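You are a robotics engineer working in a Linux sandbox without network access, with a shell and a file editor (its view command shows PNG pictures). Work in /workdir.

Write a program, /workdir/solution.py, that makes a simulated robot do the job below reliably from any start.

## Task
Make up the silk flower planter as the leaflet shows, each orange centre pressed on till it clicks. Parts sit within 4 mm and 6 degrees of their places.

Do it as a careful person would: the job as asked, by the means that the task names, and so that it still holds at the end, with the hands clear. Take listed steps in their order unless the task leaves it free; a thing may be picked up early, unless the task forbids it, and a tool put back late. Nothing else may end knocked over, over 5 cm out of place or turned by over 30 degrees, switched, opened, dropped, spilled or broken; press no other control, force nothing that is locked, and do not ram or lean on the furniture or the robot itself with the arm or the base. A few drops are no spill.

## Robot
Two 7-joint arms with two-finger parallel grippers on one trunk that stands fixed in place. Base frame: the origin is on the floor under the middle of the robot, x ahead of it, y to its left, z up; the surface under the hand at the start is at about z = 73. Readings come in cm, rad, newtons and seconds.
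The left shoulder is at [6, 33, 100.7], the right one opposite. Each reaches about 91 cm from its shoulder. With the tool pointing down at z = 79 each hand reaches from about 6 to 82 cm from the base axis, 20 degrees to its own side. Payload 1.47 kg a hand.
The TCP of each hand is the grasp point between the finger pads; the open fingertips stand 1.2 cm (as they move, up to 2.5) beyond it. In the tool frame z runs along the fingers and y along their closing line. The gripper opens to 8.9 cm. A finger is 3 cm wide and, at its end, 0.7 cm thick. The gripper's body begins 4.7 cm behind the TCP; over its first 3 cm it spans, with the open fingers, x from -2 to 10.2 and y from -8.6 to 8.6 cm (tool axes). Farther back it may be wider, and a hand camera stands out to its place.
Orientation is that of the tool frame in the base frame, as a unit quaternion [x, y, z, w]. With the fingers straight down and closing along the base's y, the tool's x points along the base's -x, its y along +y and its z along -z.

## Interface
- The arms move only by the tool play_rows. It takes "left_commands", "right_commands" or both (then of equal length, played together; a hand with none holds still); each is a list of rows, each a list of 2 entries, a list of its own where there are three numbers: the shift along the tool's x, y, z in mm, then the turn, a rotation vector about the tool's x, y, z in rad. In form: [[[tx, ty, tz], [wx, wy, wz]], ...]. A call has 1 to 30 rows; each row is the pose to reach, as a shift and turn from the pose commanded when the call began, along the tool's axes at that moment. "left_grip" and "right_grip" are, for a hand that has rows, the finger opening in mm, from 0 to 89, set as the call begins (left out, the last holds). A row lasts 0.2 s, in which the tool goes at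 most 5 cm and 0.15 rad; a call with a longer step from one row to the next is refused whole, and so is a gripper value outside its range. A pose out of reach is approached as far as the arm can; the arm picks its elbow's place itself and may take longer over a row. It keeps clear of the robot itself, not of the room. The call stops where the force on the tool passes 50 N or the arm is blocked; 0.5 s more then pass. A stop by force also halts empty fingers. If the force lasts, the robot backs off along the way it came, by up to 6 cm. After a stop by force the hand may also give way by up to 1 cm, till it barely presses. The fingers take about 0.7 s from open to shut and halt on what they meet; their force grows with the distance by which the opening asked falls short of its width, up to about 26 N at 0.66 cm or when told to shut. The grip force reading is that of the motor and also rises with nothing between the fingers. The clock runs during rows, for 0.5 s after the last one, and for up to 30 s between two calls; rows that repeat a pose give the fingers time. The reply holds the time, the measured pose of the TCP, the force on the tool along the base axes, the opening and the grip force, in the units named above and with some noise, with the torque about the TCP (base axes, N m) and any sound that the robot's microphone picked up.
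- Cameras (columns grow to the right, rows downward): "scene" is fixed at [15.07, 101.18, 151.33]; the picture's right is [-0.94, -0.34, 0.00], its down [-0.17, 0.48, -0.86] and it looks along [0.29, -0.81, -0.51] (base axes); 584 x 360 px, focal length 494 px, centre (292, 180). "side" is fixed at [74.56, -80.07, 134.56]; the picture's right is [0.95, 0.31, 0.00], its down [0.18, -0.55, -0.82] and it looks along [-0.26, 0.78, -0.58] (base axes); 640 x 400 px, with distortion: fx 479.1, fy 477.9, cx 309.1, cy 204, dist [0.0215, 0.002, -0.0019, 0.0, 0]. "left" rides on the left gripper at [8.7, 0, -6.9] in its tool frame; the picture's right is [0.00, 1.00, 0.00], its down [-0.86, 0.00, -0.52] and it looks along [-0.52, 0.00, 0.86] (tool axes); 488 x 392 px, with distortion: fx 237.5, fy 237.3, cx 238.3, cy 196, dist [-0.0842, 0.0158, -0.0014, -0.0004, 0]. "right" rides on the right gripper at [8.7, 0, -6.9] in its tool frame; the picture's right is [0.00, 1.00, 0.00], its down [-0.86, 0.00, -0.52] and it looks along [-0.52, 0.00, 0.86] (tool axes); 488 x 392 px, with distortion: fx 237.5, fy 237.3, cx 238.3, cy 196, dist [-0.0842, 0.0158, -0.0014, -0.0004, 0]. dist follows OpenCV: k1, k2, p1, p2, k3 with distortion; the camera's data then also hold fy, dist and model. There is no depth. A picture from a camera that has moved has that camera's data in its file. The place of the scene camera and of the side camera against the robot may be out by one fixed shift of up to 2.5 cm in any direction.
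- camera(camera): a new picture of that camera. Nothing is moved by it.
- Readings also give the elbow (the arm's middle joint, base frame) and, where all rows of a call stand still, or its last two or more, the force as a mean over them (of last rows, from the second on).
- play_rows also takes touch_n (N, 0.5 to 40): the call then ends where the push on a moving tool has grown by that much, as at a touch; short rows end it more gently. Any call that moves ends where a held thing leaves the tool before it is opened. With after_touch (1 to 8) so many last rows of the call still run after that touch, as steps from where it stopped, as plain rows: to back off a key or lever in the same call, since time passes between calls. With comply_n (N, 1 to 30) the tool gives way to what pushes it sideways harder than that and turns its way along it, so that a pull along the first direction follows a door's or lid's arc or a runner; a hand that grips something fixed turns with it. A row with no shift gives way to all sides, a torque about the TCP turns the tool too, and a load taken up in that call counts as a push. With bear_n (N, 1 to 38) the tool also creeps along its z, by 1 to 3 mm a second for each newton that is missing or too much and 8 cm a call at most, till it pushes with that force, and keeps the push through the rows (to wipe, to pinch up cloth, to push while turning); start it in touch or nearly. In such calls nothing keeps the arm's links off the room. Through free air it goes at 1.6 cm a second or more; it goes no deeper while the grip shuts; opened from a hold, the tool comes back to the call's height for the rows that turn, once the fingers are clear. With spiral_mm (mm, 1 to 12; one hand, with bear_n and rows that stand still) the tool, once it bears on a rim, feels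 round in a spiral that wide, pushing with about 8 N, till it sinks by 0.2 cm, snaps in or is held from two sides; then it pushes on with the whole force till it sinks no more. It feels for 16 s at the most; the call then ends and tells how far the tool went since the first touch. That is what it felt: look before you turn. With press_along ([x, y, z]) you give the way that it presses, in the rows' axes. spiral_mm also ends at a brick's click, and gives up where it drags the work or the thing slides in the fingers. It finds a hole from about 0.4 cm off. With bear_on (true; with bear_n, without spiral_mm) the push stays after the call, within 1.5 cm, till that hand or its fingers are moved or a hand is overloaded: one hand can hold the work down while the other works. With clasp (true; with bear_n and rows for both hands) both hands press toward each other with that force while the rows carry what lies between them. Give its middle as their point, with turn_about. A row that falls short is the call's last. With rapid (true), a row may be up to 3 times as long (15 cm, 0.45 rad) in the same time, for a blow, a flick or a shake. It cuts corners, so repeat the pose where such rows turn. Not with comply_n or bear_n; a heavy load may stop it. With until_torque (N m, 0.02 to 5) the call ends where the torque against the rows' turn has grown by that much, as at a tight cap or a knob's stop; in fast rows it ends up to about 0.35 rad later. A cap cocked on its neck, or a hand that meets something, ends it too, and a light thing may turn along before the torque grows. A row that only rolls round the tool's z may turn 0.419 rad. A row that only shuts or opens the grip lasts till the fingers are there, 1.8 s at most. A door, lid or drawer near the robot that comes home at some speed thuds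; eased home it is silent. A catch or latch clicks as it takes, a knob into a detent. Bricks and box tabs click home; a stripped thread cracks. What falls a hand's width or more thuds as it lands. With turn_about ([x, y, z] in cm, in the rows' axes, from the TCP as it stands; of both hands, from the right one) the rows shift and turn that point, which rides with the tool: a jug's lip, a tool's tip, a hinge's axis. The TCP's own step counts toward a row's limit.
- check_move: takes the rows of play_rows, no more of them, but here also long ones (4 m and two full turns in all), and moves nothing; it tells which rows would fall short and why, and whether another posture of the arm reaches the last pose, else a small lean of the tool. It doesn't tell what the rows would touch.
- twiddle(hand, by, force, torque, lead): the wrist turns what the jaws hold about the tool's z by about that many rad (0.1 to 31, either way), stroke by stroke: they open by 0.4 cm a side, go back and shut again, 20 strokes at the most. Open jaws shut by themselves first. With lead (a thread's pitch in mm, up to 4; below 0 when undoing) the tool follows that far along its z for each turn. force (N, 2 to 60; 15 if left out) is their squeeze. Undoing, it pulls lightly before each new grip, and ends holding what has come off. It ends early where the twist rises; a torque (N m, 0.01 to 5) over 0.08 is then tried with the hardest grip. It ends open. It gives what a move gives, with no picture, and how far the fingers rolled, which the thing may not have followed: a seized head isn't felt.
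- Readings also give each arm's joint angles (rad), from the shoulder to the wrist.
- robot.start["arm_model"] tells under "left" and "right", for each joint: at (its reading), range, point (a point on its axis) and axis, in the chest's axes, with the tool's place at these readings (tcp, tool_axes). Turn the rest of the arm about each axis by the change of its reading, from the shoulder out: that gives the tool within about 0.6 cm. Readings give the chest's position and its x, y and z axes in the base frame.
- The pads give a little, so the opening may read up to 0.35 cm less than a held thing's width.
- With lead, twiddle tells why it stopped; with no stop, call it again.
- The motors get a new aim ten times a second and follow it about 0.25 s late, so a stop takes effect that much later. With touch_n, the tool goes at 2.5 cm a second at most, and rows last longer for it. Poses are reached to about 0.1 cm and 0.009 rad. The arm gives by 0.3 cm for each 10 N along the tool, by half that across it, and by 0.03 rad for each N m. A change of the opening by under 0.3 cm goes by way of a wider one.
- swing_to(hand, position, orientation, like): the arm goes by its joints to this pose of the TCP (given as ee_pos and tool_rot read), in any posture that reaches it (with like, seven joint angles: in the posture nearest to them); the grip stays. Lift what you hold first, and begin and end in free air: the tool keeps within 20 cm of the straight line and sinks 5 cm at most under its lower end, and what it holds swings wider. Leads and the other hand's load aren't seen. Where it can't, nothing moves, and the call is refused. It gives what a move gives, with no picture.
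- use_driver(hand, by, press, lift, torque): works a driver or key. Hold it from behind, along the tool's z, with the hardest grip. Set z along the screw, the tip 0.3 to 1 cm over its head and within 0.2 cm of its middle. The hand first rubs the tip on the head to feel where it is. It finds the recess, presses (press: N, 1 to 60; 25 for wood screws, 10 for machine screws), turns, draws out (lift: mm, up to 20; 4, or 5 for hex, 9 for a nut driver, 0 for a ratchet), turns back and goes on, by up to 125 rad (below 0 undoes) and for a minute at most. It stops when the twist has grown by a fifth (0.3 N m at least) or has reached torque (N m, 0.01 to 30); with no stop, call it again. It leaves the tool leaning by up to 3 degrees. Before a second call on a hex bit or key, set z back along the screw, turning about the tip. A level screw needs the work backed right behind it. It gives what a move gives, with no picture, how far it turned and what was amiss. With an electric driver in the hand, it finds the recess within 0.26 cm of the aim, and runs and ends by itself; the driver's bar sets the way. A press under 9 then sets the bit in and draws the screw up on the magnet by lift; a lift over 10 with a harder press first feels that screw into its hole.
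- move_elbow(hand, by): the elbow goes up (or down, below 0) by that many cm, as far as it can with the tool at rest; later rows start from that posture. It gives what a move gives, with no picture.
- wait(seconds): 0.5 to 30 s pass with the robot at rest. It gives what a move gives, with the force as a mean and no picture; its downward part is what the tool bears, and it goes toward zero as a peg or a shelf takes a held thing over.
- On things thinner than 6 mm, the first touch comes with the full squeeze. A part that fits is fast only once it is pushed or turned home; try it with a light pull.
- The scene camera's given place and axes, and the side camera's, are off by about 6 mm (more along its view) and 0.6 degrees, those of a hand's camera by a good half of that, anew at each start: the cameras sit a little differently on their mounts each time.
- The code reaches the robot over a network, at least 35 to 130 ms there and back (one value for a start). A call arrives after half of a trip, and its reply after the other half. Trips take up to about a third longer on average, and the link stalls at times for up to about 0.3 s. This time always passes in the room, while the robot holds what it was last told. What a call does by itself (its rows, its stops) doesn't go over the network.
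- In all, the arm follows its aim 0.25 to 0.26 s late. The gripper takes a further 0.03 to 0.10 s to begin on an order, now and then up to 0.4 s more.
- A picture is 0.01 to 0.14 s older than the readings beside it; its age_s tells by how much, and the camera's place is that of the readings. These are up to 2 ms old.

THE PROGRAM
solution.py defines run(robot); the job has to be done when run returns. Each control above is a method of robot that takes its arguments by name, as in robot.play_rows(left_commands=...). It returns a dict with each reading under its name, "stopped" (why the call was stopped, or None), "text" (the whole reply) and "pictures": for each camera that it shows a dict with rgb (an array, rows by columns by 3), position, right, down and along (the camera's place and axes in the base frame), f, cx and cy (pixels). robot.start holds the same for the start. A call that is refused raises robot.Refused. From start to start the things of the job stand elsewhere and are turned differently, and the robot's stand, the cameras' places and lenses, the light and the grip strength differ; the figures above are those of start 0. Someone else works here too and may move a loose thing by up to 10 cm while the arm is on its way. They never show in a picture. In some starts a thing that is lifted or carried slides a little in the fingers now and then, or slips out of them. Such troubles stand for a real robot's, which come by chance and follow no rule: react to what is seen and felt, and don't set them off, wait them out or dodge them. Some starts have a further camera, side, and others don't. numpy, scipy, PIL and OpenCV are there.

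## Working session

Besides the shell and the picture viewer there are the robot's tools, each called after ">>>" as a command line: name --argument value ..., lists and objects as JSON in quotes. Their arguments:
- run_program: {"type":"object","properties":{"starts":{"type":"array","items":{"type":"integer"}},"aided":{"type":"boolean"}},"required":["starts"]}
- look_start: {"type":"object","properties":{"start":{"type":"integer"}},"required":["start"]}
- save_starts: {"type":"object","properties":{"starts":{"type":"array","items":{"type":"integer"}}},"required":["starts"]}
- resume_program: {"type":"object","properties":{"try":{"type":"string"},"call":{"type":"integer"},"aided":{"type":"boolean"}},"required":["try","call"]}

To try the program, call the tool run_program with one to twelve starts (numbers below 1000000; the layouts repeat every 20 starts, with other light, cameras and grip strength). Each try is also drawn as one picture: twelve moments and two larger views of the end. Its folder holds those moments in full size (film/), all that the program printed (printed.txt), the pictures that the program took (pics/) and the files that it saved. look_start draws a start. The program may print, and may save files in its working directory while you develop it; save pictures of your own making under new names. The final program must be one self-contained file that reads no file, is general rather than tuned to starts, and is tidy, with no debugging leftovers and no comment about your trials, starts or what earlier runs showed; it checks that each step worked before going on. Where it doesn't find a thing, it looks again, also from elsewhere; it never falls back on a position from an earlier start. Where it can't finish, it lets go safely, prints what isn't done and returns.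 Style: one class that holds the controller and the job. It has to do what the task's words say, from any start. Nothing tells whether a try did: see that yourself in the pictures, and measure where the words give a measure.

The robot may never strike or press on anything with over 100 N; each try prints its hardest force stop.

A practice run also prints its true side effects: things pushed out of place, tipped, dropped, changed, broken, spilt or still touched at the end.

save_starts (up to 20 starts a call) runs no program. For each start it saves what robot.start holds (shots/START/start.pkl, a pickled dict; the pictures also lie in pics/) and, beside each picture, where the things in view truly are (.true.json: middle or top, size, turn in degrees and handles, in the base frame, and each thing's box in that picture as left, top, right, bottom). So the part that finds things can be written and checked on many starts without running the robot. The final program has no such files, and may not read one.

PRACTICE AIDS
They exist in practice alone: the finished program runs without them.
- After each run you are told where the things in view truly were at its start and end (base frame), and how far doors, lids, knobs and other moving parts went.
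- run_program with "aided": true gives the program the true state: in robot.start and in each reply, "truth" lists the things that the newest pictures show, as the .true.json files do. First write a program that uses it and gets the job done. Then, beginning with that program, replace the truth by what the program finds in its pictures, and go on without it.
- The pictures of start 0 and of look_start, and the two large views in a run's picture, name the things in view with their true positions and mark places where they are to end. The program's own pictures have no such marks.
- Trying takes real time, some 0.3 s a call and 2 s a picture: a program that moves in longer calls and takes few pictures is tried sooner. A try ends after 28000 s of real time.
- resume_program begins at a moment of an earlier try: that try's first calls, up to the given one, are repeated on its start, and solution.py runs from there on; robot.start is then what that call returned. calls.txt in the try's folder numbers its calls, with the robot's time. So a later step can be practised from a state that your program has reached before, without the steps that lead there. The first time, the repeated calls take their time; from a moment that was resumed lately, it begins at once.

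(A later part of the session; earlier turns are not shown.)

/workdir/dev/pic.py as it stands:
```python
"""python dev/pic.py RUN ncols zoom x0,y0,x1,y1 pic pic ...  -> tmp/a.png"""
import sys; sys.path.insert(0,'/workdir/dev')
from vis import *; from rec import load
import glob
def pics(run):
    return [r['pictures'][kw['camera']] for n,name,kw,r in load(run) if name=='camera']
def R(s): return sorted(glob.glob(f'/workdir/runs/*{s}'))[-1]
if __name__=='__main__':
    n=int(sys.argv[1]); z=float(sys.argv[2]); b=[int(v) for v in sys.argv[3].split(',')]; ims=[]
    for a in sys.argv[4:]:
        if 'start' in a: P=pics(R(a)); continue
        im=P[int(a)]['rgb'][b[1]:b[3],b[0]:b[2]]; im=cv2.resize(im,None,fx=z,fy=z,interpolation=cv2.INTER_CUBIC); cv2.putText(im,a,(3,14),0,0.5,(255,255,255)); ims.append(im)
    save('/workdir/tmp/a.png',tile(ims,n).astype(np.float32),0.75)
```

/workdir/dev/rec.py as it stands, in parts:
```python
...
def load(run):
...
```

```bash
cd /workdir; cat src/e_plan.py src/f_find.py
```

```text
    # ---------------------------------------------------------------- planning

    def bulks(self, without=()):
        """The room that the planter, the rack and the parts take, as sets of corner points."""
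        bulks = [self.planter.at + block(4.2, 12.5, 0, 4.8) @ spin(self.planter.yaw).T]
        bulks += [] if self.rack is None else [self.rack]
        return bulks + [part.at + KINDS[part.kind].bulk @ part.axes.T for part in self.others()
                        if all(part is not skipped for skipped in without)]

    def flowers(self):
        """The room that the finished flowers take."""
        return [np.r_[self.hole(name)[:2], self.table] + revolved((3.0, 0), (3.0, 16.3)) for name in FLOWERS]

    def footprints(self, bulks):
        """Height map of these bulks."""
        heights = np.zeros(MAP_SHAPE, np.float32)
        for bulk in sorted(bulks, key=lambda points: points[:, 2].max()):
            corners = np.rint(16 * (bulk[:, 1::-1] - MAP_ORIGIN[::-1]) / MAP_CELL).astype(np.int32)
            cv2.fillConvexPoly(heights, cv2.convexHull(corners), bulk[:, 2].max() - self.table, shift=4)
        return heights

    @staticmethod
    def widened(heights, margin):
        size = 2 * round(margin / MAP_CELL) + 1
        return cv2.dilate(heights, cv2.getStructuringElement(cv2.MORPH_ELLIPSE, (size, size)))

    def terrain(self, without=(), extra=()):
        """Height maps of all that stands on the table, grown by each of the margins."""
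        heights = np.maximum(self.clutter, self.footprints(self.bulks(without) + list(extra)))
        return [self.table + self.widened(heights + (heights > 0) * np.float32(margin / 2 - 0.1), margin) for margin in MARGINS]

    def surroundings(self, part):
        """The terrain for taking a part: without it, and without a flower that it has fallen on to."""
        return self.terrain([part] + [other for other in self.others(part) if other.hole and other.at[2] < part.at[2]
                                      and np.linalg.norm((other.at - part.at)[:2]) < 1.5])

    @staticmethod
    def shortfall(terrain, poses, opening, room, load=None):
        """How far each pose would have to rise for the gripper and its load to keep this much room."""
        points, fingers = gripper_points(opening)
        if load is not None:
            points, fingers = np.vstack([points, load]), np.r_[fingers, np.ones(len(load), bool)]
        world = poses[:, None, :3] + points @ tool_axes(poses[:, 3:]).transpose(0, 2, 1)
        index = cells(world)
        return np.max(np.where(fingers, terrain[room][index], terrain[room + 1][index] + 0.3) - world[..., 2], axis=1)

    def best_pose(self, hand, poses, terrain, openings, lift, costs=0.0):
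        """The roomiest and easiest of the poses, as (cost, pose); the hand must also reach lift above it."""
        poses = self.wound(hand, np.asarray(poses, float))
        costs = costs + abs(poses[:, 3] - 20 * SIDE[hand]) / 150
        able = self.within_reach(hand, poses) & self.within_reach(hand, raised(poses, lift))
        poses, costs = poses[able], costs[able]
        if not len(poses):
            return np.inf, None
        costs += 0.6 * np.maximum(self.stretch(hand, raised(poses, lift)) - REACH + 2, 0)
        for room, penalty in enumerate((np.inf, 2.5, 1.0)):
            tight = np.max([self.shortfall(terrain, poses, opening, room) for opening in openings], axis=0) > 0
            costs[tight] += penalty
        return costs.min(), poses[costs.argmin()]

    @staticmethod
    def grips(kind):
        """The ways to hold an upright part: by either hand at many pitches, a long part also by its ends.

        Each tells where the foot lies in the tool's frame, and the part's yaw against the hand's.
        """
        form = KINDS[kind]
        flat = form.hold - form.low < 1.0
        holds = [(form.width, form.width + form.gap, 0)]
        if kind in LENGTHS:
            holds.append((LENGTHS[kind], min(LENGTHS[kind] + 1.4, FULL_OPENING), 90))
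        grips = []
        for (width, opening, turn), pitch, hand in product(holds, PITCHES, SIDE):
            between_wings = kind == "leaf" and not turn
            if between_wings and abs(pitch) > 16:
                continue
            aside = np.clip(pitch / 25, -0.8, 0.8) * (flat and not between_wings)
            cos, sin = np.cos(np.radians(pitch)), np.sin(np.radians(pitch))
            depth = (form.hold - form.low - (1.5 - abs(aside)) * abs(sin)) / cos
            foot = np.array([aside + form.hold * sin, GRIP_SHIFT, fingertip(width) - depth + form.hold * cos])
            cost = abs(pitch) / (4 if between_wings else 8 if flat else 14) + turn / 30
            grips.append(Record(hand=hand, pitch=pitch, turn=turn, width=width, opening=opening, foot=foot,
                                drop=form.drop, cost=cost))
        return grips

    @staticmethod
    def poses_for(grip, at, yaw=None):
        """The poses that put a gripped part's foot at this place, the part lying along the yaw if one is given."""
        yaws = np.arange(0, 360, 10) if yaw is None else yaw - grip.turn + np.array([0, 180])
        angles = np.array([(turn, grip.pitch, 0) for turn in yaws], float)
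        return np.c_[at - tool_axes(angles) @ grip.foot, angles]

    def fallen_grasps(self, part, grip):
        """Poses for taking a part that lies anyhow, and their costs: the least if it can then be turned upright."""
        form = KINDS[part.kind]
        axis = part.axes[:, 2]
        closing = part.axes[:, 0 if grip.turn else 1] if part.kind in LENGTHS else None
        turn, pitch, aside, depth = np.array(list(product(
            range(0, 360, 15), FALLEN_PITCHES, (-1.25, -0.6, 0, 0.6, 1.25), (0.2, 0.45, 0.8)))).T
        angles = np.c_[turn + (bearing(axis) if closing is None else bearing(closing) + 90), pitch, 0 * turn]
        axes = tool_axes(angles)
        askew = abs(axes[:, :, 1] @ axis) if closing is None else np.linalg.norm(np.cross(axes[:, :, 1], closing), axis=1)

        def overhang(lean):
            sin, cos = np.sin(np.radians(lean)), np.cos(np.radians(lean))
            return 1.5 * abs(sin) - aside * sin + depth * cos

        upright = upright_pitch(axis @ axes)
        release = np.clip(upright, *((-67, 67) if part.kind in PICKS else RELEASE_PITCHES))
        tilt = abs(upright - release)
        fall = np.maximum(overhang(release) - np.where(tilt > 45, grip.width / 2, form.hold), 0)
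        in_vain = tilt > (92 if part.kind in HUBS else 0)
        costs = (8 * askew + 9 * in_vain + tilt / 20 + 1.5 * fall + abs(aside) - 3 * (depth - 0.8)
                 + (abs(release) + abs(pitch)) / 40 + 3 * (part.kind == "leaf") * bool(grip.turn))
        floor = np.vstack(self.pieces(part, whole=True))[:, 2].min()
        heart = np.maximum(part.at + form.hold * axis, [-np.inf, -np.inf, floor + 0.5])
        pads = np.c_[aside, np.full_like(aside, GRIP_SHIFT), fingertip(grip.width) - depth]
        able = (askew < 0.45) & (heart[2] - overhang(pitch) > floor + 0.12)
        return np.c_[heart - np.einsum("nij,nj->ni", axes, pads), angles][able], costs[able]

    def grasp(self, part, grip, terrain):
        """The best pose for taking a part with this grip, as (cost, pose)."""
        if self.standing(part):
            poses = self.poses_for(grip, part.at, bearing(part.axes[:, 0]) if part.kind in LENGTHS else None)
            costs = grip.cost
        elif grip.pitch:
            return np.inf, None
        else:
            poses, costs = self.fallen_grasps(part, grip)
        return self.best_pose(grip.hand, poses, terrain, (grip.width, grip.opening), 3.5, costs)

    def easiest_grip(self, part, terrain):
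        """The best way to take a part, as (cost, grip)."""
        return min(((self.grasp(part, grip, terrain)[0] + 0.3 * (grip.hand != self.hand), grip) for grip in self.grips(part.kind)),
                   key=lambda way: way[0])

    def setting(self, kind, grip, hole, terrain):
        """The best pose in which a part that is held so is let go at this hole, as (cost, pose)."""
        form = KINDS[kind]
        at = np.r_[self.hole(hole)[:2], self.table + form.seat + grip.drop]
        poses = self.poses_for(grip, at, self.planter.yaw + 90 if kind in LENGTHS else None)
        lift = self.hover(kind) - at[2]
        return self.best_pose(grip.hand, poses, terrain, (grip.width, min(grip.width + 0.8, FULL_OPENING)), lift)

    def entry(self, kind):
        """Height at which a part's foot meets the hole or the stem that takes it."""
        return self.table + (PLANTER_TOP if kind in PICKS else STEM_TOP)

    def hover(self, kind):
        """Height of a part's foot from which the camera sees the hole or the flower under it."""
        return self.entry(kind) + (3.5 if kind in PICKS else 2.5)

    def built(self, hole):
        return [part for part in self.parts if part.hole == hole]

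    def loose(self, *kinds):
        return [part for part in self.others() if part.kind in kinds and not part.hole]

    # A plan names a part, a grip and the holes that the part may go to; with none, it is only set down elsewhere.

    def plan_room(self, part):
        """A plan to move away the nearest loose part of those that keep the fingers from this one."""
        near = [other for other in self.loose(*SLIP_ONS) if other is not part and other.moves < 3
                and np.linalg.norm(other.at - part.at) < 14]
        if near and np.isfinite(self.easiest_grip(part, self.terrain([part] + near))[0]):
            for other in sorted(near, key=lambda other: np.linalg.norm(other.at - part.at)):
                cost, grip = self.easiest_grip(other, self.surroundings(other))
                if np.isfinite(cost):
                    return Record(part=other, grip=grip, holes=[])
        return None

    def plan_rescue(self, kind, holes):
        """A plan for a part that has fallen: a pick goes straight to its hole, and any other is stood up first."""
        for part in self.loose(kind, *SLIP_ONS):
            if not self.standing(part):
                cost, grip = self.easiest_grip(part, self.surroundings(part))
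                plan = Record(part=part, grip=grip, holes=holes * (part.kind in PICKS)) if np.isfinite(cost) else self.plan_room(part)
                if plan:
                    return plan
        return None

    def plan_clearing(self):
        """A plan to bring forward a part that the flowers would shut in."""
        for part in self.loose(*SLIP_ONS):
            later = self.terrain([part] + self.loose("stem"), self.flowers())
            if part.moves < 3 and all(self.grasp(part, grip, later)[0] > grip.cost + 3.5 for grip in self.grips(part.kind)):
                cost, grip = self.easiest_grip(part, self.surroundings(part))
                if cost < self.easiest_grip(part, later)[0] - 1:
                    return Record(part=part, grip=grip, holes=[])
        return None

    def plan_next(self, kind, holes):
        """A plan for the hardest hole, with the part and the grip that suit it best."""
        grips = self.grips(kind)
        loose = self.loose(kind)
        taking = []
        for part in loose:
            terrain = self.surroundings(part)
            taking.append([self.grasp(part, grip, terrain)[0] + 0.3 * (grip.hand != self.hand) for grip in grips])
        plans = []
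        for hole in holes:
            terrain = self.terrain(self.built(hole))
            giving = [self.setting(kind, grip, hole, terrain)[0] for grip in grips]
            detour = min(give + grip.cost for give, grip in zip(giving, grips)) + (20 if kind == "stem" else 6)
            options = [Record(cost=take + min(give, detour), part=part, grip=grip, holes=[hole] * int(give <= detour))
                       for part, costs in zip(loose, taking) if part.colour == hole or part.colour not in FLOWERS
                       for grip, take, give in zip(grips, costs, giving)]
            plans += sorted((plan for plan in options if np.isfinite(plan.cost)), key=lambda plan: plan.cost)[:1]
        if plans:
            return max(plans, key=lambda plan: (len(plan.holes), plan.cost))
        for part in loose:
            plan = self.plan_room(part)
            if plan:
                return plan
        self.shunned = {hand: [] for hand in SIDE}
        raise RuntimeError(f"no way was found to take a {kind} to its place")

    def route(self, goal, opening=None):
        """Corners of a way to the goal: up, over the obstacles as low as is safe, and down. None if out of reach."""
        hand, start = self.hand, self.pose[self.hand]
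        terrain = [np.maximum(heights, self.table + 2.0) for heights in self.terrain()]
        load = None
        if self.held:
            bulk = KINDS[self.held.part.kind].bulk
            load = self.held.foot + np.vstack(np.linspace(bulk, bulk.mean(0), 4)) @ self.held.axes.T
        openings = {self.opening(), opening or self.opening()}
        ways = []
        for pulls in ((0, 0), (0, 8), (8, 0), (8, 8), (16, 16), (26, 26), (-8, -8), (-16, -16)):
            bends = [pose + np.r_[pull * heading(bearing(SHOULDER[hand] - pose[:3])), 0, 0, 0] for pose, pull in zip((start, goal), pulls)]
            way = [start]
            for corner in bends + [goal]:
                count = np.ceil(np.linalg.norm((corner - way[-1]) * [1, 1, 0, 0.2, 0.2, 0.2]) / 1.0)
                way += list(np.linspace(way[-1], corner, int(count) + 1)[1:])
            way = np.array(way + [goal] * (len(way) == 1))
            need = way[:, 2] + np.max([self.shortfall(terrain, way, min(size, FULL_OPENING), 2, load) for size in openings], axis=0)
            need = ndimage.maximum_filter1d(need, 3) + 0.6
            need[[0, -1]] = np.maximum(need[[0, -1]], [start[2], goal[2]])
            way[:, 2] = self.arch(need)
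            stretch = self.stretch(hand, way)
            strain = 20 * max(stretch.max() - REACH - 0.5, 0) + 3 * max(NEAREST - stretch.min(), 0)
            ways.append((strain + way[:, 2].max() + 0.25 * np.abs(pulls).sum(), way))
        way = min(ways, key=lambda entry: entry[0])[1]
        if self.stretch(hand, way).max() > REACH + 0.8:
            return []
        bent = np.linalg.norm(np.diff(way, 2, axis=0), axis=1) > 1e-4
        return [way[0], *way[1:-1][bent], way[-1], goal]

    @staticmethod
    def arch(heights):
        """The lowest concave line that keeps above these heights."""
        index = np.arange(len(heights))
        corners = [0]
        while corners[-1] < index[-1]:
            last = corners[-1]
            corners.append(last + 1 + np.argmax((heights[last + 1:] - heights[last]) / (index[last + 1:] - last) + 1e-9 * index[last + 1:]))
        return np.interp(index, corners, heights[corners])

    @staticmethod
    def hidden(point, eye, terrain):
        """For how long a stretch the line of sight to a point runs through other things."""
        line = np.linspace(point, eye, 50)[1:]
        return np.mean(terrain[1][cells(line)] > line[:, 2] + 0.3) * np.linalg.norm(eye - point)

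    def vantage(self, point, yaw, lean, distance, terrain, opening=FULL_OPENING, pitch=0):
        """A pose from which the working hand's camera sees the point, looking about along this yaw and lean."""
        poses, costs = [], []
        for turn, slant, extra in product((0, 15, -15, 30, -30, 50, -50, 75, -75, 110, -110, 180), (4, 16, 28, 40, 52), (0, 5, 12)):
            ray = np.sin(np.radians(slant)) * heading(yaw + turn) - np.cos(np.radians(slant)) * UP
            cost = min(self.hidden(point, point - distance * ray, terrain), 6) + abs(turn) / 30 + abs(slant - lean) / 25 + extra / 4
            for tilt in (slant - 28, slant - 18, slant - 8):
                angles = (yaw + turn, tilt, 0)
                poses.append(np.r_[point - (distance + extra) * ray - tool_axes(angles) @ CAMERA, angles])
                costs.append(cost + abs(tilt - pitch) / 40)
        return self.best_pose(self.hand, poses, terrain, (opening,), 1.0, np.array(costs))[1]

    # ---------------------------------------------------------------- lost parts

    def look(self, point, yaw, lean, distance, terrain, opening=FULL_OPENING, pitch=0):
        """A list with one picture of the point, or an empty one if the arm gets to no place for it."""
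        for _ in range(3):
            pose = self.vantage(point, yaw, lean, distance, terrain, opening or self.opening(), pitch)
            if pose is not None and self.try_travel(pose, opening):
                return [self.photograph()]
        return []

    def use_nearer(self, point):
        """Changes hands if the point lies well on the other's side."""
        self.use("left" if point[1] > 10 else "right" if point[1] < -10 else self.hand)

    def blobs(self, part, views):
        """Clouds of points at which the views show the part's colour and nothing known accounts for it."""
        for view in views:
            known = self.outline(Record(view=view, low=0, zoom=1, seen=view.open), self.lookalikes(part))
            view.masks["stray"] = self.mask(view, part.colour) * (1 - cv2.dilate(known, np.ones((7, 7), np.uint8)))
        heights = np.arange(0.4, 17, 0.5)
        score = np.stack([self.votes(views, "stray", height) - self.votes(views, "table", height) for height in heights], -1)
        score[self.stains[part.colour] | (self.clutter > 8)] = 0
        labels, _ = ndimage.label(score > 1.5, np.ones((3, 3, 3)))
        blobs = []
        for label, box in enumerate(ndimage.find_objects(labels), 1):
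            values = score[box] * (labels[box] == label)
            index = np.argwhere(values > 0.7 * values.max()) + [side.start for side in box]
            if len(index) > 7:
                points = np.c_[index[:, :2] * MAP_CELL + MAP_ORIGIN, self.table + heights[index[:, 2]]]
                blobs.append((values.max() ** 2 * min(len(index), 60), points))
        return [points for _, points in sorted(blobs, key=lambda blob: -blob[0])]

    def resting_ways(self, part, blob):
        """Copies of the part where the blob is, in all the ways that it could have come to rest there."""
        form = KINDS[part.kind]
        middle = blob.mean(0)
        longest = np.linalg.eigh(np.cov(blob.T))[1][:, 2]
        along, slope = bearing(longest), np.degrees(np.arcsin(longest[2]))
        tilts = (70, -70) if part.kind in HUBS else (90, -90)
        turns = [(along, 0, 0), (along, 0, 180)]
        if part.kind == "stem":
            turns += [(along + 90, 0, tilt - lean) for tilt in tilts for lean in (0, slope)]
        elif part.kind in LENGTHS:
            turns += [(along, 0, tilt) for tilt in tilts] + [(along, -slope, tilt) for tilt in range(0, 360, 45) if abs(slope) > 10]
        else:
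            turns += product(range(0, 180, 45), [0], tilts)
        heart = UP * (5.2 if part.kind == "stem" else 0.85 * form.level if part.kind in HUBS else form.level)
        over_planter = np.all(abs((middle - self.planter.at) @ spin(self.planter.yaw)) < [4.5, 12.8, 20])
        ways = []
        for axes in Rotation.from_euler("ZYX", turns, degrees=True).as_matrix():
            lowest = (np.vstack(form.shape + [np.zeros((1, 3))]) @ axes.T)[:, 2].min()
            at = middle - axes @ heart
            levels = [self.table + PLANTER_TOP * over_planter - lowest]
            if abs(at[2] - levels[0]) > 1.0:
                levels.append(max(at[2], self.table - lowest))
            for level in levels:
                ways.append(Record(**{**vars(part), "at": np.r_[at[:2], level], "axes": axes, "hole": None}))
        for hole in HOLES:
            if np.linalg.norm((middle - self.hole(hole))[:2]) < 1.5:
                at = np.r_[self.hole(hole)[:2], self.table + form.seat]
                ways.append(Record(**{**vars(part), "at": at, "axes": spin(along), "hole": hole}))
        return ways

    def fit_freely(self, part, way, views, tilting):
        """Fits a way of resting to the views: its place and yaw, or its height and tilt as well."""
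        form = KINDS[part.kind]
        heart = way.at + form.level * way.axes[:, 2]
        body = np.vstack(form.shape + [np.zeros((1, 3))])

        def pose(values):
            x, y, yaw, z, *tilt = np.r_[values, np.zeros(3)][:6]
            axes = Rotation.from_rotvec(0.35 * np.r_[tilt, 0]).as_matrix() @ spin(20 * yaw) @ way.axes
            at = heart + [x, y, z] - form.level * axes[:, 2]
            return at + UP * max(self.table - (at + body @ axes.T)[:, 2].min(), 0), axes

        best, overlaps = self.fit(part, views, lambda values: self.pieces(way, *pose(values), whole=True),
                                  [0.5] * (6 if tilting else 3), 2.0)
        at, axes = pose(best)
        return Record(**{**vars(way), "at": at, "axes": axes, "overlap": overlaps.mean()})

    def recognise(self, part, blob, views):
        """Works out from close views how the part lies where the blob is. Returns a copy of it lying so."""
        blob = min(self.blobs(part, views) + [blob + 3 * UP], key=lambda near: np.linalg.norm(near.mean(0) - blob.mean(0)))
        ways = sorted((self.fit_freely(part, way, views, False) for way in self.resting_ways(part, blob)),
                      key=lambda way: -way.overlap)
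        tilted = max((self.fit_freely(part, way, views, True) for way in ways[:3]), key=lambda way: way.overlap)
        tilted = self.fit_freely(part, tilted, views, True)
        tilted.hole = None
        level = max((way for way in ways if abs(way.axes[2, 2]) > 0.99), key=lambda way: way.overlap)
        log('  WAYS', [(round(float(np.degrees(np.arccos(np.clip(w.axes[2, 2], -1, 1))))), round(float(w.at[2] - self.table), 1), w.hole, round(float(w.overlap), 2)) for w in ways[:4] + [level, tilted]])  #D
        return level if level.overlap > tilted.overlap - 0.04 else tilted

    def locate(self, part):
        """Looks for a lost part in ever wider circles, and notes where and how it lies."""
        views, tried, best = [], [], Record(overlap=0)
        for reach, yaws in ((0, (20, 90, 170)), (14, (0, 90, 180, 270)), (30, range(30, 360, 60))):
            terrain = self.terrain()
            for yaw in yaws:
                point = np.clip(part.at + reach * heading(yaw), [32, -48, self.table + 2], [78, 48, self.table + 2])
                self.use_nearer(point)
                views += self.look(point, yaw * SIDE[self.hand], 24, 30, terrain)
            for blob in self.blobs(part, views)[:3]:
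                spot = blob.mean(0)
                if best.overlap > 0.66 or any(np.linalg.norm(spot - other) < 1.5 for other in tried):
                    continue
                tried.append(spot)
                self.use_nearer(spot)
                close = [view for yaw in (10, 100, 190) for view in
                         self.look(spot, yaw * SIDE[self.hand], 38, 22 if part.kind in PICKS else 17, self.terrain())]
                log('  BLOB', part.kind, spot.round(1), len(blob), len(close))  #D
                dump('examine', job=self, part=part, blob=blob, n=len(close))  #D
                if len(close) > 1:
                    found = self.recognise(part, blob, close)
                    best = max(best, found, key=lambda way: way.overlap)
                    self.clutter = np.minimum(self.clutter, self.skyline(close))
            if best.overlap > 0.5:
                suits = best.hole in self.open_holes(part.kind) and part.colour in (best.hole, "green", "red")
                part.at, part.axes, part.hole, part.lost = best.at, best.axes, best.hole if suits else None, False
                log('  FOUND', part.kind, part.at.round(1), 'tilt', round(np.degrees(np.arccos(np.clip(part.axes[2, 2], -1, 1)))), part.hole, round(best.overlap, 2), 'TRUE', nearest(self, part))  #D
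                return
        raise RuntimeError(f"the {part.colour} {part.kind} is lost")
```

```bash
cd /workdir; cat src/g_hand.py src/h_job.py
```

```text
    # ---------------------------------------------------------------- handling

    def foot(self):
        """Where the held part's foot is."""
        at, axes = self.tool(self.hand)
        return at + axes @ self.held.foot

    def lose(self, part, reason):
        part.lost, part.hole = True, None
        raise RuntimeError(f"the {part.colour} {part.kind} {reason}")

    def check_hold(self):
        """Makes sure that what the hand took is still in its fingers."""
        if self.held and self.opening() < 0.5 * self.held.width:
            part = self.held.part
            part.at, self.held = self.foot(), None
            self.lose(part, "slipped out of the fingers")

    def check_slide(self):
        """Makes sure that the held part has not turned in the fingers."""
        self.check_hold()
        if abs(self.opening() - self.held.width) > 0.13:
            raise RuntimeError(f"the {self.held.part.kind} has shifted in the fingers")

    def inspect(self, part, grip, yaw):
        """Looks at a standing part from near by and notes just where it is."""
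        form = KINDS[part.kind]
        tall = part.kind == "stem"
        views = self.look(part.at + form.level * UP, yaw + 45 * SIDE[self.hand] * tall, 24, 17 + 4 * tall,
                          self.terrain(), max(grip.opening, 5.0), grip.pitch)
        if views:
            seen = self.measure(part, views)
            log('  inspect', part.kind, (seen.at - part.at).round(2), round(wrapped(bearing(seen.axes[:, 0]) - bearing(part.axes[:, 0])), 1), round(seen.overlap, 2))  #D
            if seen.overlap < (0.4 if part.moves > 3 or tall else 0.6):
                part.moves += 1
                self.lose(part, "is not where it was")
            part.at, part.axes = seen.at, seen.axes

    def pick(self, part, grip):
        """Takes a part up."""
        self.use(grip.hand)
        terrain = self.surroundings(part)
        if self.standing(part):
            self.inspect(part, grip, self.grasp(part, grip, terrain)[1][3])
        cost, pose = self.grasp(part, grip, terrain)
        if not np.isfinite(cost):
            raise RuntimeError(f"there is no room for the fingers at the {part.kind}")
        log('  grasp', pose.round(1), round(cost, 1))  #D
        top = np.vstack(self.pieces(part, whole=True))[:, 2].max()
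        above = raised(pose, max(top + 1.0 - pose[2] + fingertip(grip.width), 1.5))
        self.travel(above, grip.opening, [pose])
        self.settle(above)
        there = self.slide(pose, 0.35, touch=4)
        if there:
            self.settle(pose)
            self.set_fingers(0)
        if not there or abs(self.opening() - grip.width) > 0.42:
            log('  BAD GRASP', there, self.opening())  #D
            if not there or self.opening() > 0.2:
                self.shunned[self.hand].append(pose)
            self.set_fingers(grip.opening)
            self.slide(above)
            self.lose(part, "could not be gripped")
        at, axes = self.tool(self.hand)
        foot = (part.at - at) @ axes * [1, 0, 1] + [0, GRIP_SHIFT, 0]
        axes = tool_axes(pose[3:]).T @ part.axes
        form = KINDS[part.kind]
        low = min(([x, 0, fingertip(grip.width)] - foot) @ axes[:, 2] for x in (-1.5, 1.5))
        self.held = Record(part=part, hand=self.hand, foot=foot, axes=axes, pitch=upright_pitch(axes[:, 2]), turn=grip.turn,
                           width=self.opening(), opening=grip.opening, sure=self.standing(part),
                           drop=max(form.drop, PLANTER_TOP + 0.5 - form.seat - low))
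        self.slide(raised(pose, 3.0), 0.8)
        self.check_hold()

    def let_go(self, hole=None, wider=0.8):
        """Opens the fingers and lifts them clear of the part."""
        held = self.held
        part, form = held.part, KINDS[held.part.kind]
        at, axes = self.tool(self.hand)
        top = max((at + (held.foot + form.bulk @ held.axes.T) @ axes.T)[:, 2].max(), self.entry(part.kind) if hole else 0)
        part.at = np.r_[self.foot()[:2], self.table + (form.seat if hole else 0)]
        part.axes, part.hole = spin(self.pose[self.hand][3] + held.turn), hole
        self.held = None
        self.set_fingers(min(held.width + wider, FULL_OPENING))
        self.slide(raised(self.pose[self.hand], max(top + 1.2 + fingertip(held.width) - at[2], 2.0)), 1.0)

    def release_pitch(self):
        """The pitch at which to put the held part down: upright if the hand can lean so far.

        Else a flat part is tipped far enough to fall on to its foot, and a tall one is laid on its side.
        """
        pitch = self.held.pitch
        utmost = np.clip(pitch, *RELEASE_PITCHES)
        if utmost == pitch or self.held.part.kind in HUBS:
            return utmost
        return np.clip(pitch - 90 * np.sign(pitch), min(FALLEN_PITCHES), max(FALLEN_PITCHES))

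    def resting_pose(self, pitch, rise):
        """A pose that has the held part over a roomy spot near the planter, best where both hands can take it again."""
        held = self.held
        part, form = held.part, KINDS[held.part.kind]
        body = (held.foot + form.bulk @ held.axes.T) @ tool_axes([0, pitch, 0]).T
        base = np.r_[(body.max(0) + body.min(0))[:2] / 2, body[:, 2].min()]
        hold = Record(pitch=pitch, foot=base @ tool_axes([0, pitch, 0]))
        level = [np.zeros(MAP_SHAPE)] * 2
        rise += max(self.shortfall(level, self.poses_for(hold, np.zeros(3))[:1], held.opening, 0)[0], 0) + 0.1
        terrain = self.terrain(extra=self.flowers())
        room = ndimage.distance_transform_edt(self.bare & (terrain[0] <= self.table + 0.01)) * MAP_CELL
        spots = np.array([(x, y, self.table) for x in np.arange(27, self.planter.at[0], 1.5) for y in np.arange(-39, 40, 1.5)])
        spots = spots[room[cells(spots)] > np.linalg.norm((body - base)[:, :2], axis=1).max() + 0.5]
        spots = spots[np.linalg.norm(spots - part.at, axis=1) > 4]
        worth = np.minimum(room[cells(spots)], 7.0 if pitch == held.pitch else 10.0)
        worth -= 0.1 * np.linalg.norm(spots[:, :2] - [self.planter.at[0] - 16, 0], axis=1)
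        lying = pitch != held.pitch and part.kind not in HUBS
        grips = [grip for grip in self.grips(part.kind) if not grip.pitch and (lying or not grip.turn)]
        options = []
        for index in np.argsort(-worth)[:400:2]:
            poses = self.poses_for(hold, spots[index] + rise * UP)
            cost, pose = self.best_pose(self.hand, poses, terrain, (held.width, held.opening), 3.5)
            if np.isfinite(cost) and len(options) < 60:
                axes = tool_axes(pose[3:])
                there = Record(kind=part.kind, hole=None, at=pose[:3] + axes @ held.foot if lying else spots[index],
                               axes=axes @ held.axes if lying else spin(pose[3] + held.turn))
                again = [min(self.grasp(there, grip, terrain)[0], 20 if lying else 6) for grip in grips]
                options.append((cost - worth[index] + (min(again) if lying else sum(again)), pose))
        return min(options, key=lambda option: option[0])[1] if options else None

    def set_down(self):
        """Puts the held part on the table, as upright as the hand can turn it."""
        held = self.held
        pitch = self.release_pitch()
        for rise in (0, 1.5, 3.0):
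            pose = self.resting_pose(pitch, rise)
            if pose is not None:
                break
        else:
            raise RuntimeError(f"there is no room to set the {held.part.kind} down")
        log('  set down', pose.round(1), 'part pitch', round(held.pitch), 'rise', round(rise, 1))  #D
        self.travel(raised(pose, 1.2), then=[pose])
        self.slide(raised(pose, -0.4), 0.1, touch=2.5)
        self.check_hold()
        self.let_go(wider=0.8 if pitch == held.pitch else 2.5)
        held.part.moves += 1
        held.part.lost = not held.sure or rise > 0

    def feel_in(self, pose, target):
        """Lowers the held part on to its hole or stem till it is home at the pose. Returns whether it got there.

        Each touch short of that tells where the opening is not, and on a hole's chamfer, how far off it is.
        """
        kind = self.held.part.kind
        form = KINDS[kind]
        rest = self.table + form.seat + self.held.drop
        grid = np.stack(np.meshgrid(*[np.arange(-0.7, 0.71, 0.025)] * 2, indexing="ij"), -1)
        prior = np.exp(-np.linalg.norm(grid @ spin(pose[3])[:2, :2] / [0.15, 0.1], axis=-1))
        catch = 0.08 if kind in PICKS else 0.14
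        level, shoulder, misses = self.entry(kind), self.table + STEM_SHOULDER, []
        self.heard = ""
        for _ in range(16 if kind in PICKS else 10):
            belief = prior.copy()
            if misses:
                off = np.array([np.linalg.norm(grid - miss[:2], axis=-1) for miss in misses])
                belief *= np.prod(1 - 0.9 * np.exp(-(off / catch) ** 4), axis=0)
                if kind in PICKS:
                    rims = np.array(misses)[:, 2, None, None] + np.maximum(0.35 - off, 0)
                    belief *= np.prod(0.05 + np.exp(-0.5 * ((rims - rims.mean(0)) / 0.06) ** 2), axis=0)
            shift = grid[np.unravel_index(ndimage.gaussian_filter(belief, 0.7 * catch / 0.025).argmax(), belief.shape)]
            trial = pose + np.r_[shift, 0, 0, 0, 0]
            self.settle(raised(trial, level - rest + 0.45))
            if kind == "leaf" and level == self.entry(kind) and self.slide(raised(trial, shoulder - rest + 0.45), 0.15, touch=2.5):
                level, catch, misses = shoulder, 0.1, []
                self.settle(raised(trial, level - rest + 0.45))
            if not self.reading["stopped"]:
                self.slide(raised(trial, -0.3 * (not self.held.drop)), 0.12, touch=5 if kind in PICKS else 2.5)
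            foot = self.foot()
            log('  probe', shift.round(2), 'foot', (foot - target)[:2].round(2), 'over seat', round(foot[2] - rest, 2), 'over entry', round(foot[2] - self.entry(kind), 2), self.heard)  #D
            if kind == "centre" and foot[2] < level - 0.25 and self.press_home(trial):
                return True
            self.check_hold()
            if kind != "centre" and foot[2] < rest + 0.25:
                return True
            if foot[2] < level - 0.8:
                catch, level, misses = 0.08, foot[2], []
            misses.append(np.r_[(foot - target)[:2], foot[2]])
            self.slide(raised(self.pose[self.hand], 0.5))
            if abs(self.opening() - self.held.width) > 0.13:
                break
        self.slide(raised(trial, self.entry(kind) - rest + 1.5), 0.5)
        self.check_hold()
        return False

    def press_home(self, pose):
        """Presses the held centre down, harder each time and at last with a higher grip. Returns whether it clicked."""
        for force in (12, 17, 22, 22):
            if "snap" in self.heard:
                break
            self.slide(raised(pose, -0.9), 0.06, touch=force)
            log('  push', force, round(self.foot()[2] - self.table - KINDS["centre"].seat, 2), self.heard)  #D
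            if "snap" not in self.heard:
                self.slide(raised(pose, 0.05))
                if force > 20 and self.foot()[2] < self.entry("centre"):
                    self.set_fingers(self.held.width + 0.6)
                    self.slide(raised(pose, 0.2))
                    self.set_fingers(0)
        return "snap" in self.heard

    def follow_planter(self):
        """Looks whether the planter still stands where it did, and if not, takes up its new place."""
        terrain = self.terrain(extra=[self.planter.at + revolved((16, 0), (16, 17))])
        top = self.planter.at + PLANTER_TOP * UP
        views = [view for yaw in (0, 60) for view in self.look(top, yaw * SIDE[self.hand], 24, 36, terrain, None)]
        for at, across in self.mossy(views):
            turn = wrapped(across - self.planter.yaw, 180)
            if 0.8 < np.linalg.norm(at - self.planter.at) + abs(turn) / 5 < 25:
                log('  PLANTER MOVED', (at - self.planter.at).round(1), round(turn, 1))  #D
                for part in self.parts:
                    if part.hole:
                        part.at, part.axes = at + spin(turn) @ (part.at - self.planter.at), spin(turn) @ part.axes
                self.planter = Record(at=at, yaw=self.planter.yaw + turn)
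                return True
        return False

    def install(self, holes, doubting=True):
        """Puts the held part in the one of these holes that it reaches best, or leaves it in the hand."""
        held = self.held
        kind, form = held.part.kind, KINDS[held.part.kind]
        settings = [(*self.setting(kind, held, hole, self.terrain(self.built(hole))), hole) for hole in holes]
        cost, pose, hole = min(settings, key=lambda setting: setting[0])
        if not np.isfinite(cost) or abs(held.pitch) > 70:
            return
        log('  setting', hole, pose.round(1), round(cost, 1))  #D
        self.travel(raised(pose, self.hover(kind) - self.table - form.seat - held.drop), then=[pose])
        self.check_slide()
        view = self.photograph()
        dump('hover', part=held.part, job=self)  #D
        if kind in PICKS:
            target, unround = self.round_middle(view, self.hole(hole), 0.6, 1.15, 0.45)
            there = unround < 0.3
            log('  ring', (target - self.hole(hole)).round(2), round(unround, 2))  #D
        else:
            under = sorted(self.built(hole), key=lambda part: part.at[2])
            target, there = under[0].at, self.shows(under[-1], view)
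        if not there and doubting:
            log('  DOUBT')  #D
            self.follow_planter()
            return self.install(holes, False)
        target = target if there or kind not in PICKS else self.hole(hole)
        pose[:2] += (target - self.hole(hole))[:2]
        if kind in HUBS:
            guess = self.foot() + HUBS[kind][0] * UP
            middle, unround = self.round_middle(view, guess, *HUBS[kind][1:], 0.3)
            log('  hub', ((middle - guess) @ spin(pose[3])).round(2), round(unround, 2), 'w', self.opening())  #D
            if unround < 0.3:
                held.foot = held.foot + (middle - guess) @ self.tool(self.hand)[1]
                pose[:3] -= middle - guess
        if not self.feel_in(pose, target):
            held.sure = False
            raise RuntimeError(f"the {kind} would not go into its place")
        self.let_go(hole)
        held.part.at[:2], held.part.moves = target[:2], 0
        self.shunned = {hand: [] for hand in SIDE}
        truth(self, hole)  #D
        dump('after', part=held.part, job=self)  #D

    def straighten(self, part, error):
        """Turns a leaf pair or the bow into line with the planter by pushing on its wings with the open fingers."""
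        away = wrapped(self.planter.yaw, 180)
        level, half_width = WING_EDGES[part.kind]
        opening, back = (5.2, 2.6) if abs(error) < 25 else (3.4, 4.2)
        edge = part.at + level * UP - (half_width + back) * heading(away)
        poses = []
        for pitch in (45, -45, 52, -52, 38, -38):
            angles = (away + 180 * (pitch < 0), pitch, 0)
            end = [np.sign(pitch) * 1.5 - 0.6 / np.sin(np.radians(pitch)), 0, fingertip(opening)]
            poses.append(np.r_[edge - tool_axes(angles) @ end, angles])
        terrain = self.terrain([part])
        ways = [(*self.best_pose(hand, poses, terrain, (opening,), 3.0, np.arange(6) // 2 + 0.5 * (hand != self.hand)), hand)
                for hand in SIDE]
        cost, start, hand = min(ways, key=lambda way: way[0])
        part.moves += 1
        log('  STRAIGHTEN', part.kind, part.hole, round(error, 1), hand, start, round(cost, 1))  #D
        if not np.isfinite(cost):
            return
        self.use(hand)
        forward, sideways = np.r_[heading(away), 0, 0, 0], np.r_[heading(away + 90), 0, 0, 0]
        self.travel(raised(start, 1.5), opening, [start])
        self.slide(start, 0.4, touch=2.5)
        if abs(error) < 55:
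            self.settle(start + 0.3 * forward)
            self.slide(start + (back + 0.12) * forward, 0.12, touch=2.5)
        elif self.slide(start + (back - 1.4) * forward, 0.2, touch=2.5):
            self.slide(start + (back - 1.4) * forward - 4.5 * np.sign(error) * sideways, 0.2, touch=2.5)
        self.slide(self.pose[hand] - back * forward, 0.5)
        self.slide(raised(self.pose[hand], 2.0))

    # ---------------------------------------------------------------- the job

    def open_holes(self, kind):
        """The holes that still lack a part of this kind."""
        return [hole for hole in (["bow"] if kind == "bow" else FLOWERS) if all(part.kind != kind for part in self.built(hole))]

    def fetch(self, kind):
        """Brings one part of a kind to its place, or does what has to come before that."""
        holes = self.open_holes(kind)
        plan = self.plan_rescue(kind, holes) or kind in ("bow", "stem", "leaf") and self.plan_clearing() or self.plan_next(kind, holes)
        log('PLAN', plan.part.kind, plan.holes, plan.part.at.round(1), plan.grip.hand, plan.grip.pitch, plan.grip.turn)  #D
        self.pick(plan.part, plan.grip)
        if plan.holes:
            self.install(plan.holes)

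    def review(self, kind):
        """Looks the planter over after a step and straightens one thing that has turned. Returns whether all was well."""
        views = self.look(self.planter.at + 8 * UP, wrapped(self.planter.yaw, 180), 20 if kind in ("bow", "stem", "leaf") else 38,
                          27, self.terrain())
        for part in self.parts * len(views):
            if part.hole and part.kind == kind != "centre" and part.moves < 2 and not self.shows(part, views[0]):
                part.moves += 1
                self.lose(part, "is not in its place")
            if part.hole and part.kind in LENGTHS:
                seen = max((self.measure(part, views, 1.5, turn) for turn in (0, 45, 90, 135)), key=lambda seen: seen.overlap)
                error = wrapped(bearing(seen.axes[:, 0]) - self.planter.yaw - 90, 180)
                log('  review', part.kind, part.hole, round(error, 1), round(seen.overlap, 2), 'TRUE', nearest(self, part))  #D
                if seen.overlap > 0.5:
                    part.axes = seen.axes
                    if abs(error) > 3 and part.moves < 4:
                        self.straighten(part, error)
                        return False
        return True

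    def do_step(self, kind):
        """Puts all parts of a kind in their places, and goes on from each mishap till one keeps coming back."""
        mishaps = Counter()
        for _ in range(80):
            lost = [part for part in self.parts if part.lost]
            try:
                if self.held:
                    self.set_down()
                elif lost:
                    self.locate(lost[0])
                elif self.open_holes(kind):
                    self.fetch(kind)
                elif self.review(kind):
                    return
            except (RuntimeError, self.robot.Refused) as mishap:
                log('MISHAP', mishap)  #D
                mishaps[str(mishap)] += 3 if "is lost" in str(mishap) else 1
                if mishaps[str(mishap)] > 5:
                    raise RuntimeError(mishap) from None
        raise RuntimeError(f"the {kind} step did not come to an end")

    def leave(self):
        """Puts down what the hand may still hold and takes the hand clear."""
        if self.held:
            try:
                self.set_down()
            except RuntimeError:
                self.slide(raised(self.pose[self.hand], self.table - self.foot()[2]), 0.3, touch=3)
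                self.let_go()
        self.park()

    def make_up(self):
        steps = list(KINDS)
        try:
            self.survey()
            dump('survey', job=self)  #D
            while steps:
                self.do_step(steps[0])
                steps.pop(0)
            print("The planter is made up.")
        except (RuntimeError, self.robot.Refused) as trouble:
            print(f"Stopped because {trouble}. Steps not done: {', '.join(steps)}.")
        final(self)  #D
        try:
            self.leave()
        except (RuntimeError, self.robot.Refused) as trouble:
            print(f"The hand could not be parked: {trouble}.")


def run(robot):
    robot = debug(robot)  #D
    PlanterMaker(robot).make_up()
```

```bash
cd /workdir; export OMP_NUM_THREADS=1 OPENBLAS_NUM_THREADS=1; python - <<'E'
import pickle, numpy as np
np.set_printoptions(precision=3, suppress=True, linewidth=200)
s=pickle.load(open('shots/0/start.pkl','rb'))
print([k for k in s])
for h in ('left','right'):
    m=s['arm_model'][h]
    print(h, type(m), m if not isinstance(m,dict) else {k:(np.array(v) if k!='joints' else v) for k,v in m.items()})
for i in range(20):
    s=pickle.load(open(f'shots/{i}/start.pkl','rb'))
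    print(i, np.array(s['left_ee_pos']).round(0), np.array(s['left_joint angles']).round(2), np.array(s['right_ee_pos']).round(0), np.array(s['right_joint angles']).round(2), s['chest position'])
E
cat dev/off.py; cat build.py
```

```text
['stopped', 'text', 'time', 'left_ee_pos', 'left_tool_rot', 'left_ft_force', 'left_moment', 'left_grip_width', 'left_gripper_force', 'left_joint angles', 'left_elbow', 'right_ee_pos', 'right_tool_rot', 'right_ft_force', 'right_moment', 'right_grip_width', 'right_gripper_force', 'right_joint angles', 'right_elbow', 'chest position', 'chest axes', 'pictures', 'arm_model']
left <class 'dict'> {'at': array([ 0.831, -0.168, -0.33 ,  2.04 , -0.056,  1.262, -2.619]), 'range': array([[-3.054,  3.054],
       [-2.025,  2.059],
       [-3.054,  3.054],
       [-0.052,  3.159],
       [-3.054,  3.054],
       [-1.658,  3.107],
       [-3.054,  3.054]]), 'point': array([[ 6.  , 33.  ,  0.  ],
       [ 6.  , 33.  ,  0.  ],
       [ 2.7 , 36.62, 28.89],
       [ 7.26, 34.14, 29.72],
       [37.78, 17.05, 26.67],
       [37.78, 17.05, 26.67],
       [44.36, 13.25, 16.96]]), 'axis': array([[ 0.   ,  0.   , -1.   ],
       [ 0.739,  0.674,  0.   ],
       [ 0.113, -0.123, -0.986],
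       [ 0.484,  0.873, -0.054],
       [-0.825,  0.476,  0.304],
       [ 0.5  ,  0.866, -0.   ],
       [ 0.   ,  0.   ,  1.   ]]), 'slides': array([False, False, False, False, False, False, False]), 'tcp': array([44.35, 13.24,  1.98]), 'tool_axes': array([[-1.,  0.,  0.],
       [ 0.,  1., -0.],
       [-0., -0., -1.]])}
right <class 'dict'> {'at': array([ 1.705, -0.775, -1.162,  2.138, -0.707,  1.421, -2.335]), 'range': array([[-3.054,  3.054],
       [-2.025,  2.059],
       [-3.054,  3.054],
       [-0.052,  3.159],
       [-3.054,  3.054],
       [-1.658,  3.107],
       [-3.054,  3.054]]), 'point': array([[  6.  , -33.  ,   0.  ],
       [  6.  , -33.  ,   0.  ],
       [  8.75, -53.33,  20.92],
       [ 13.32, -51.2 ,  22.38],
       [ 41.01, -29.61,  23.11],
       [ 41.01, -29.61,  23.11],
       [ 46.27, -24.13,  13.41]]), 'axis': array([[ 0.   ,  0.   ,  1.   ],
       [-0.991, -0.134,  0.   ],
       [ 0.094, -0.694,  0.714],
       [-0.482,  0.596,  0.642],
       [ 0.684,  0.714, -0.149],
       [-0.722,  0.692,  0.   ],
       [ 0.   ,  0.   , -1.   ]]), 'slides': array([False, False, False, False, False, False, False]), 'tcp': array([ 46.27, -24.13,  -1.57]), 'tool_axes': array([[-1.   ,  0.001,  0.   ],
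       [ 0.001,  1.   ,  0.   ],
       [ 0.   ,  0.   , -1.   ]])}
0 [ 44.  13. 103.] [ 0.83 -0.17 -0.33  2.04 -0.06  1.26 -2.62] [ 46. -24.  99.] [ 1.7  -0.78 -1.16  2.14 -0.71  1.42 -2.34] [0.0, 0.01, 100.7]
1 [45. 12. 99.] [ 0.55 -0.1  -0.05  2.09 -0.    1.15 -2.64] [ 36. -15. 108.] [ 1.04 -0.47 -0.38  2.12 -0.17  1.46 -2.43] [-0.01, -0.01, 100.7]
2 [ 42.  19. 107.] [ 0.67 -0.32 -0.26  2.06 -0.08  1.39 -2.7 ] [ 52. -21.  99.] [-1.18  0.46  1.66  1.94 -0.48  1.28 -2.51] [0.02, 0.0, 100.69]
3 [ 55.  32. 103.] [ 1.78 -0.54 -1.47  1.81 -0.54  1.42 -2.72] [ 45. -11. 103.] [ 0.55 -0.1  -0.03  1.97 -0.    1.28 -2.62] [-0.01, 0.02, 100.69]
4 [ 45.  25. 101.] [ 1.33 -0.5  -0.94  2.17 -0.42  1.31 -2.57] [ 44. -14. 105.] [ 1.46 -0.29 -0.87  1.98 -0.23  1.36 -2.48] [0.01, 0.0, 100.71]
5 [ 40.  24. 104.] [ 1.09 -0.57 -0.64  2.23 -0.33  1.4  -2.55] [ 42. -19. 105.] [ 1.35 -0.49 -0.79  2.12 -0.35  1.4  -2.46] [-0.01, 0.01, 100.7]
6 [46. 34. 99.] [-1.1  -0.47  0.93  2.23  0.4   1.24  2.78] [ 38.  -8. 106.] [ 0.71 -0.23 -0.04  2.   -0.01  1.37 -2.47] [-0.01, -0.0, 100.71]
7 [49. 27. 99.] [ 1.51 -0.4  -1.22  2.09 -0.4   1.22 -2.68] [ 38.  -9. 107.] [ 0.84 -0.27 -0.17  2.01 -0.04  1.4  -2.46] [0.0, 0.01, 100.68]
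8 [ 46.   8. 101.] [ 0.48 -0.02  0.09  1.94  0.    1.22 -2.57] [ 38. -27. 109.] [ 1.29 -0.78 -0.7   2.15 -0.47  1.63 -2.43] [0.0, 0.02, 100.72]
9 [ 43.  17. 108.] [ 1.28 -0.35 -0.72  1.98 -0.23  1.43 -2.52] [ 43. -17. 108.] [ 1.33 -0.39 -0.76  1.98 -0.27  1.45 -2.5 ] [0.01, -0.0, 100.71]
10 [ 44.  13. 100.] [ 1.01 -0.16 -0.5   2.1  -0.08  1.18 -2.59] [ 43. -24. 106.] [ 1.34 -0.57 -0.85  2.08 -0.42  1.48 -2.52] [-0.0, 0.0, 100.7]
11 [ 41.  42. 109.] [-1.   -0.49  0.55  2.06  0.25  1.51  2.62] [ 39.  -3. 106.] [ 0.66 -0.12  0.06  1.91  0.01  1.35 -2.42] [-0.02, -0.0, 100.69]
12 [ 45.  29. 103.] [ 1.66 -0.96 -1.05  2.1  -0.79  1.63 -2.32] [ 44. -14. 103.] [ 1.31 -0.25 -0.76  2.04 -0.18  1.29 -2.52] [0.01, -0.01, 100.7]
13 [ 44.  46. 102.] [-1.17 -0.34  0.74  2.13  0.24  1.27  2.61] [46. -5. 99.] [ 0.5   0.04  0.11  1.91 -0.    1.19 -2.52] [0.01, -0.0, 100.71]
14 [ 36.  15. 109.] [ 1.07 -0.48 -0.4   2.09 -0.18  1.5  -2.42] [ 42. -19. 107.] [ 1.44 -0.49 -0.83  2.03 -0.36  1.46 -2.43] [-0.01, -0.0, 100.7]
15 [ 43.  18. 103.] [ 0.68 -0.27 -0.25  2.15 -0.07  1.26 -2.68] [ 44. -16. 105.] [ 1.5  -0.39 -0.9   2.02 -0.31  1.38 -2.44] [0.0, -0.01, 100.69]
16 [ 36.  14. 108.] [ 1.07 -0.45 -0.4   2.1  -0.17  1.47 -2.42] [ 37. -12. 107.] [ 1.08 -0.38 -0.4   2.08 -0.15  1.42 -2.41] [0.0, 0.01, 100.7]
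17 [ 42.  19. 108.] [ 1.34 -0.46 -0.77  2.03 -0.32  1.47 -2.48] [ 41. -22. 105.] [ 1.33 -0.59 -0.78  2.16 -0.4   1.44 -2.44] [0.0, -0.01, 100.71]
18 [ 45.  12. 101.] [ 0.76 -0.13 -0.25  2.04 -0.04  1.23 -2.62] [ 48. -27. 102.] [ 1.35 -0.39 -1.04  2.06 -0.35  1.3  -2.7 ] [0.0, -0.01, 100.7]
19 [ 42.  33. 101.] [ 1.57 -1.16 -0.99  2.22 -0.89  1.73 -2.31] [46. -6. 99.] [ 0.49  0.02  0.1   1.95 -0.    1.16 -2.55] [-0.01, 0.0, 100.68]
import sys; sys.path.insert(0,'/workdir/dev')
from pic import *
from core import *
import core,time
np.set_printoptions(suppress=True,precision=2,linewidth=200)
class Run:
    def __init__(s,name):
        s.dir=R(name); s.L=load(s.dir); s.cams=[]; last=next(r for n,nm,kw,r in s.L if 'left_ee_pos' in r)
        for n,nm,kw,r in s.L:
            if 'left_ee_pos' in r: last=r
            if nm=='camera': s.cams.append((kw['camera'],{**last,**r}))
        s.D=[]
        try:
            with open(s.dir+'/dump.pkl','rb') as f:
                while True: s.D.append(pickle.load(f))
        except (EOFError,FileNotFoundError): pass
    def job(s,i=None):
        j=PlanterMaker(Record(start=s.cams[0][1]))
        if i is not None:
            vars(j).update(s.D[0][3]); vars(j).update(s.D[i][3])
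            for p in j.parts: vars(p).setdefault('lost',False); vars(p).setdefault('moves',0)
            j.stains=j.stains or {c:np.zeros(MAP_SHAPE,bool) for c in COLOURS}
        return j
    def view(s,j,k):
        h,r=s.cams[k]; keep=j.hand,j.reading; j.hand=h; j.reading=r; j.robot=Record(camera=lambda camera:r); v=j.photograph(); j.hand,j.reading=keep; v.rgb=np.exp(v.log)-6; return v
import sys,glob
src=''.join(open(f).read() for f in sorted(glob.glob('/workdir/src/?_*.py')))
dev=src.replace('import cv2\n',"import sys; sys.path.insert(0, '/workdir/dev')\nfrom dbg import log, dump, truth, debug, sabotage, nearest, final\nimport cv2\n",1)
final=''.join(l for l in src.splitlines(True) if not l.rstrip().endswith('#D'))
while '\n\n\n    def' in final: final=final.replace('\n\n\n    def','\n\n    def')
open('/workdir/dev/core.py','w').write(dev)
out=final if 'final' in sys.argv else dev
compile(out,'s','exec'); open('/workdir/solution.py','w').write(out); print(len(final.splitlines()),'lines')
```

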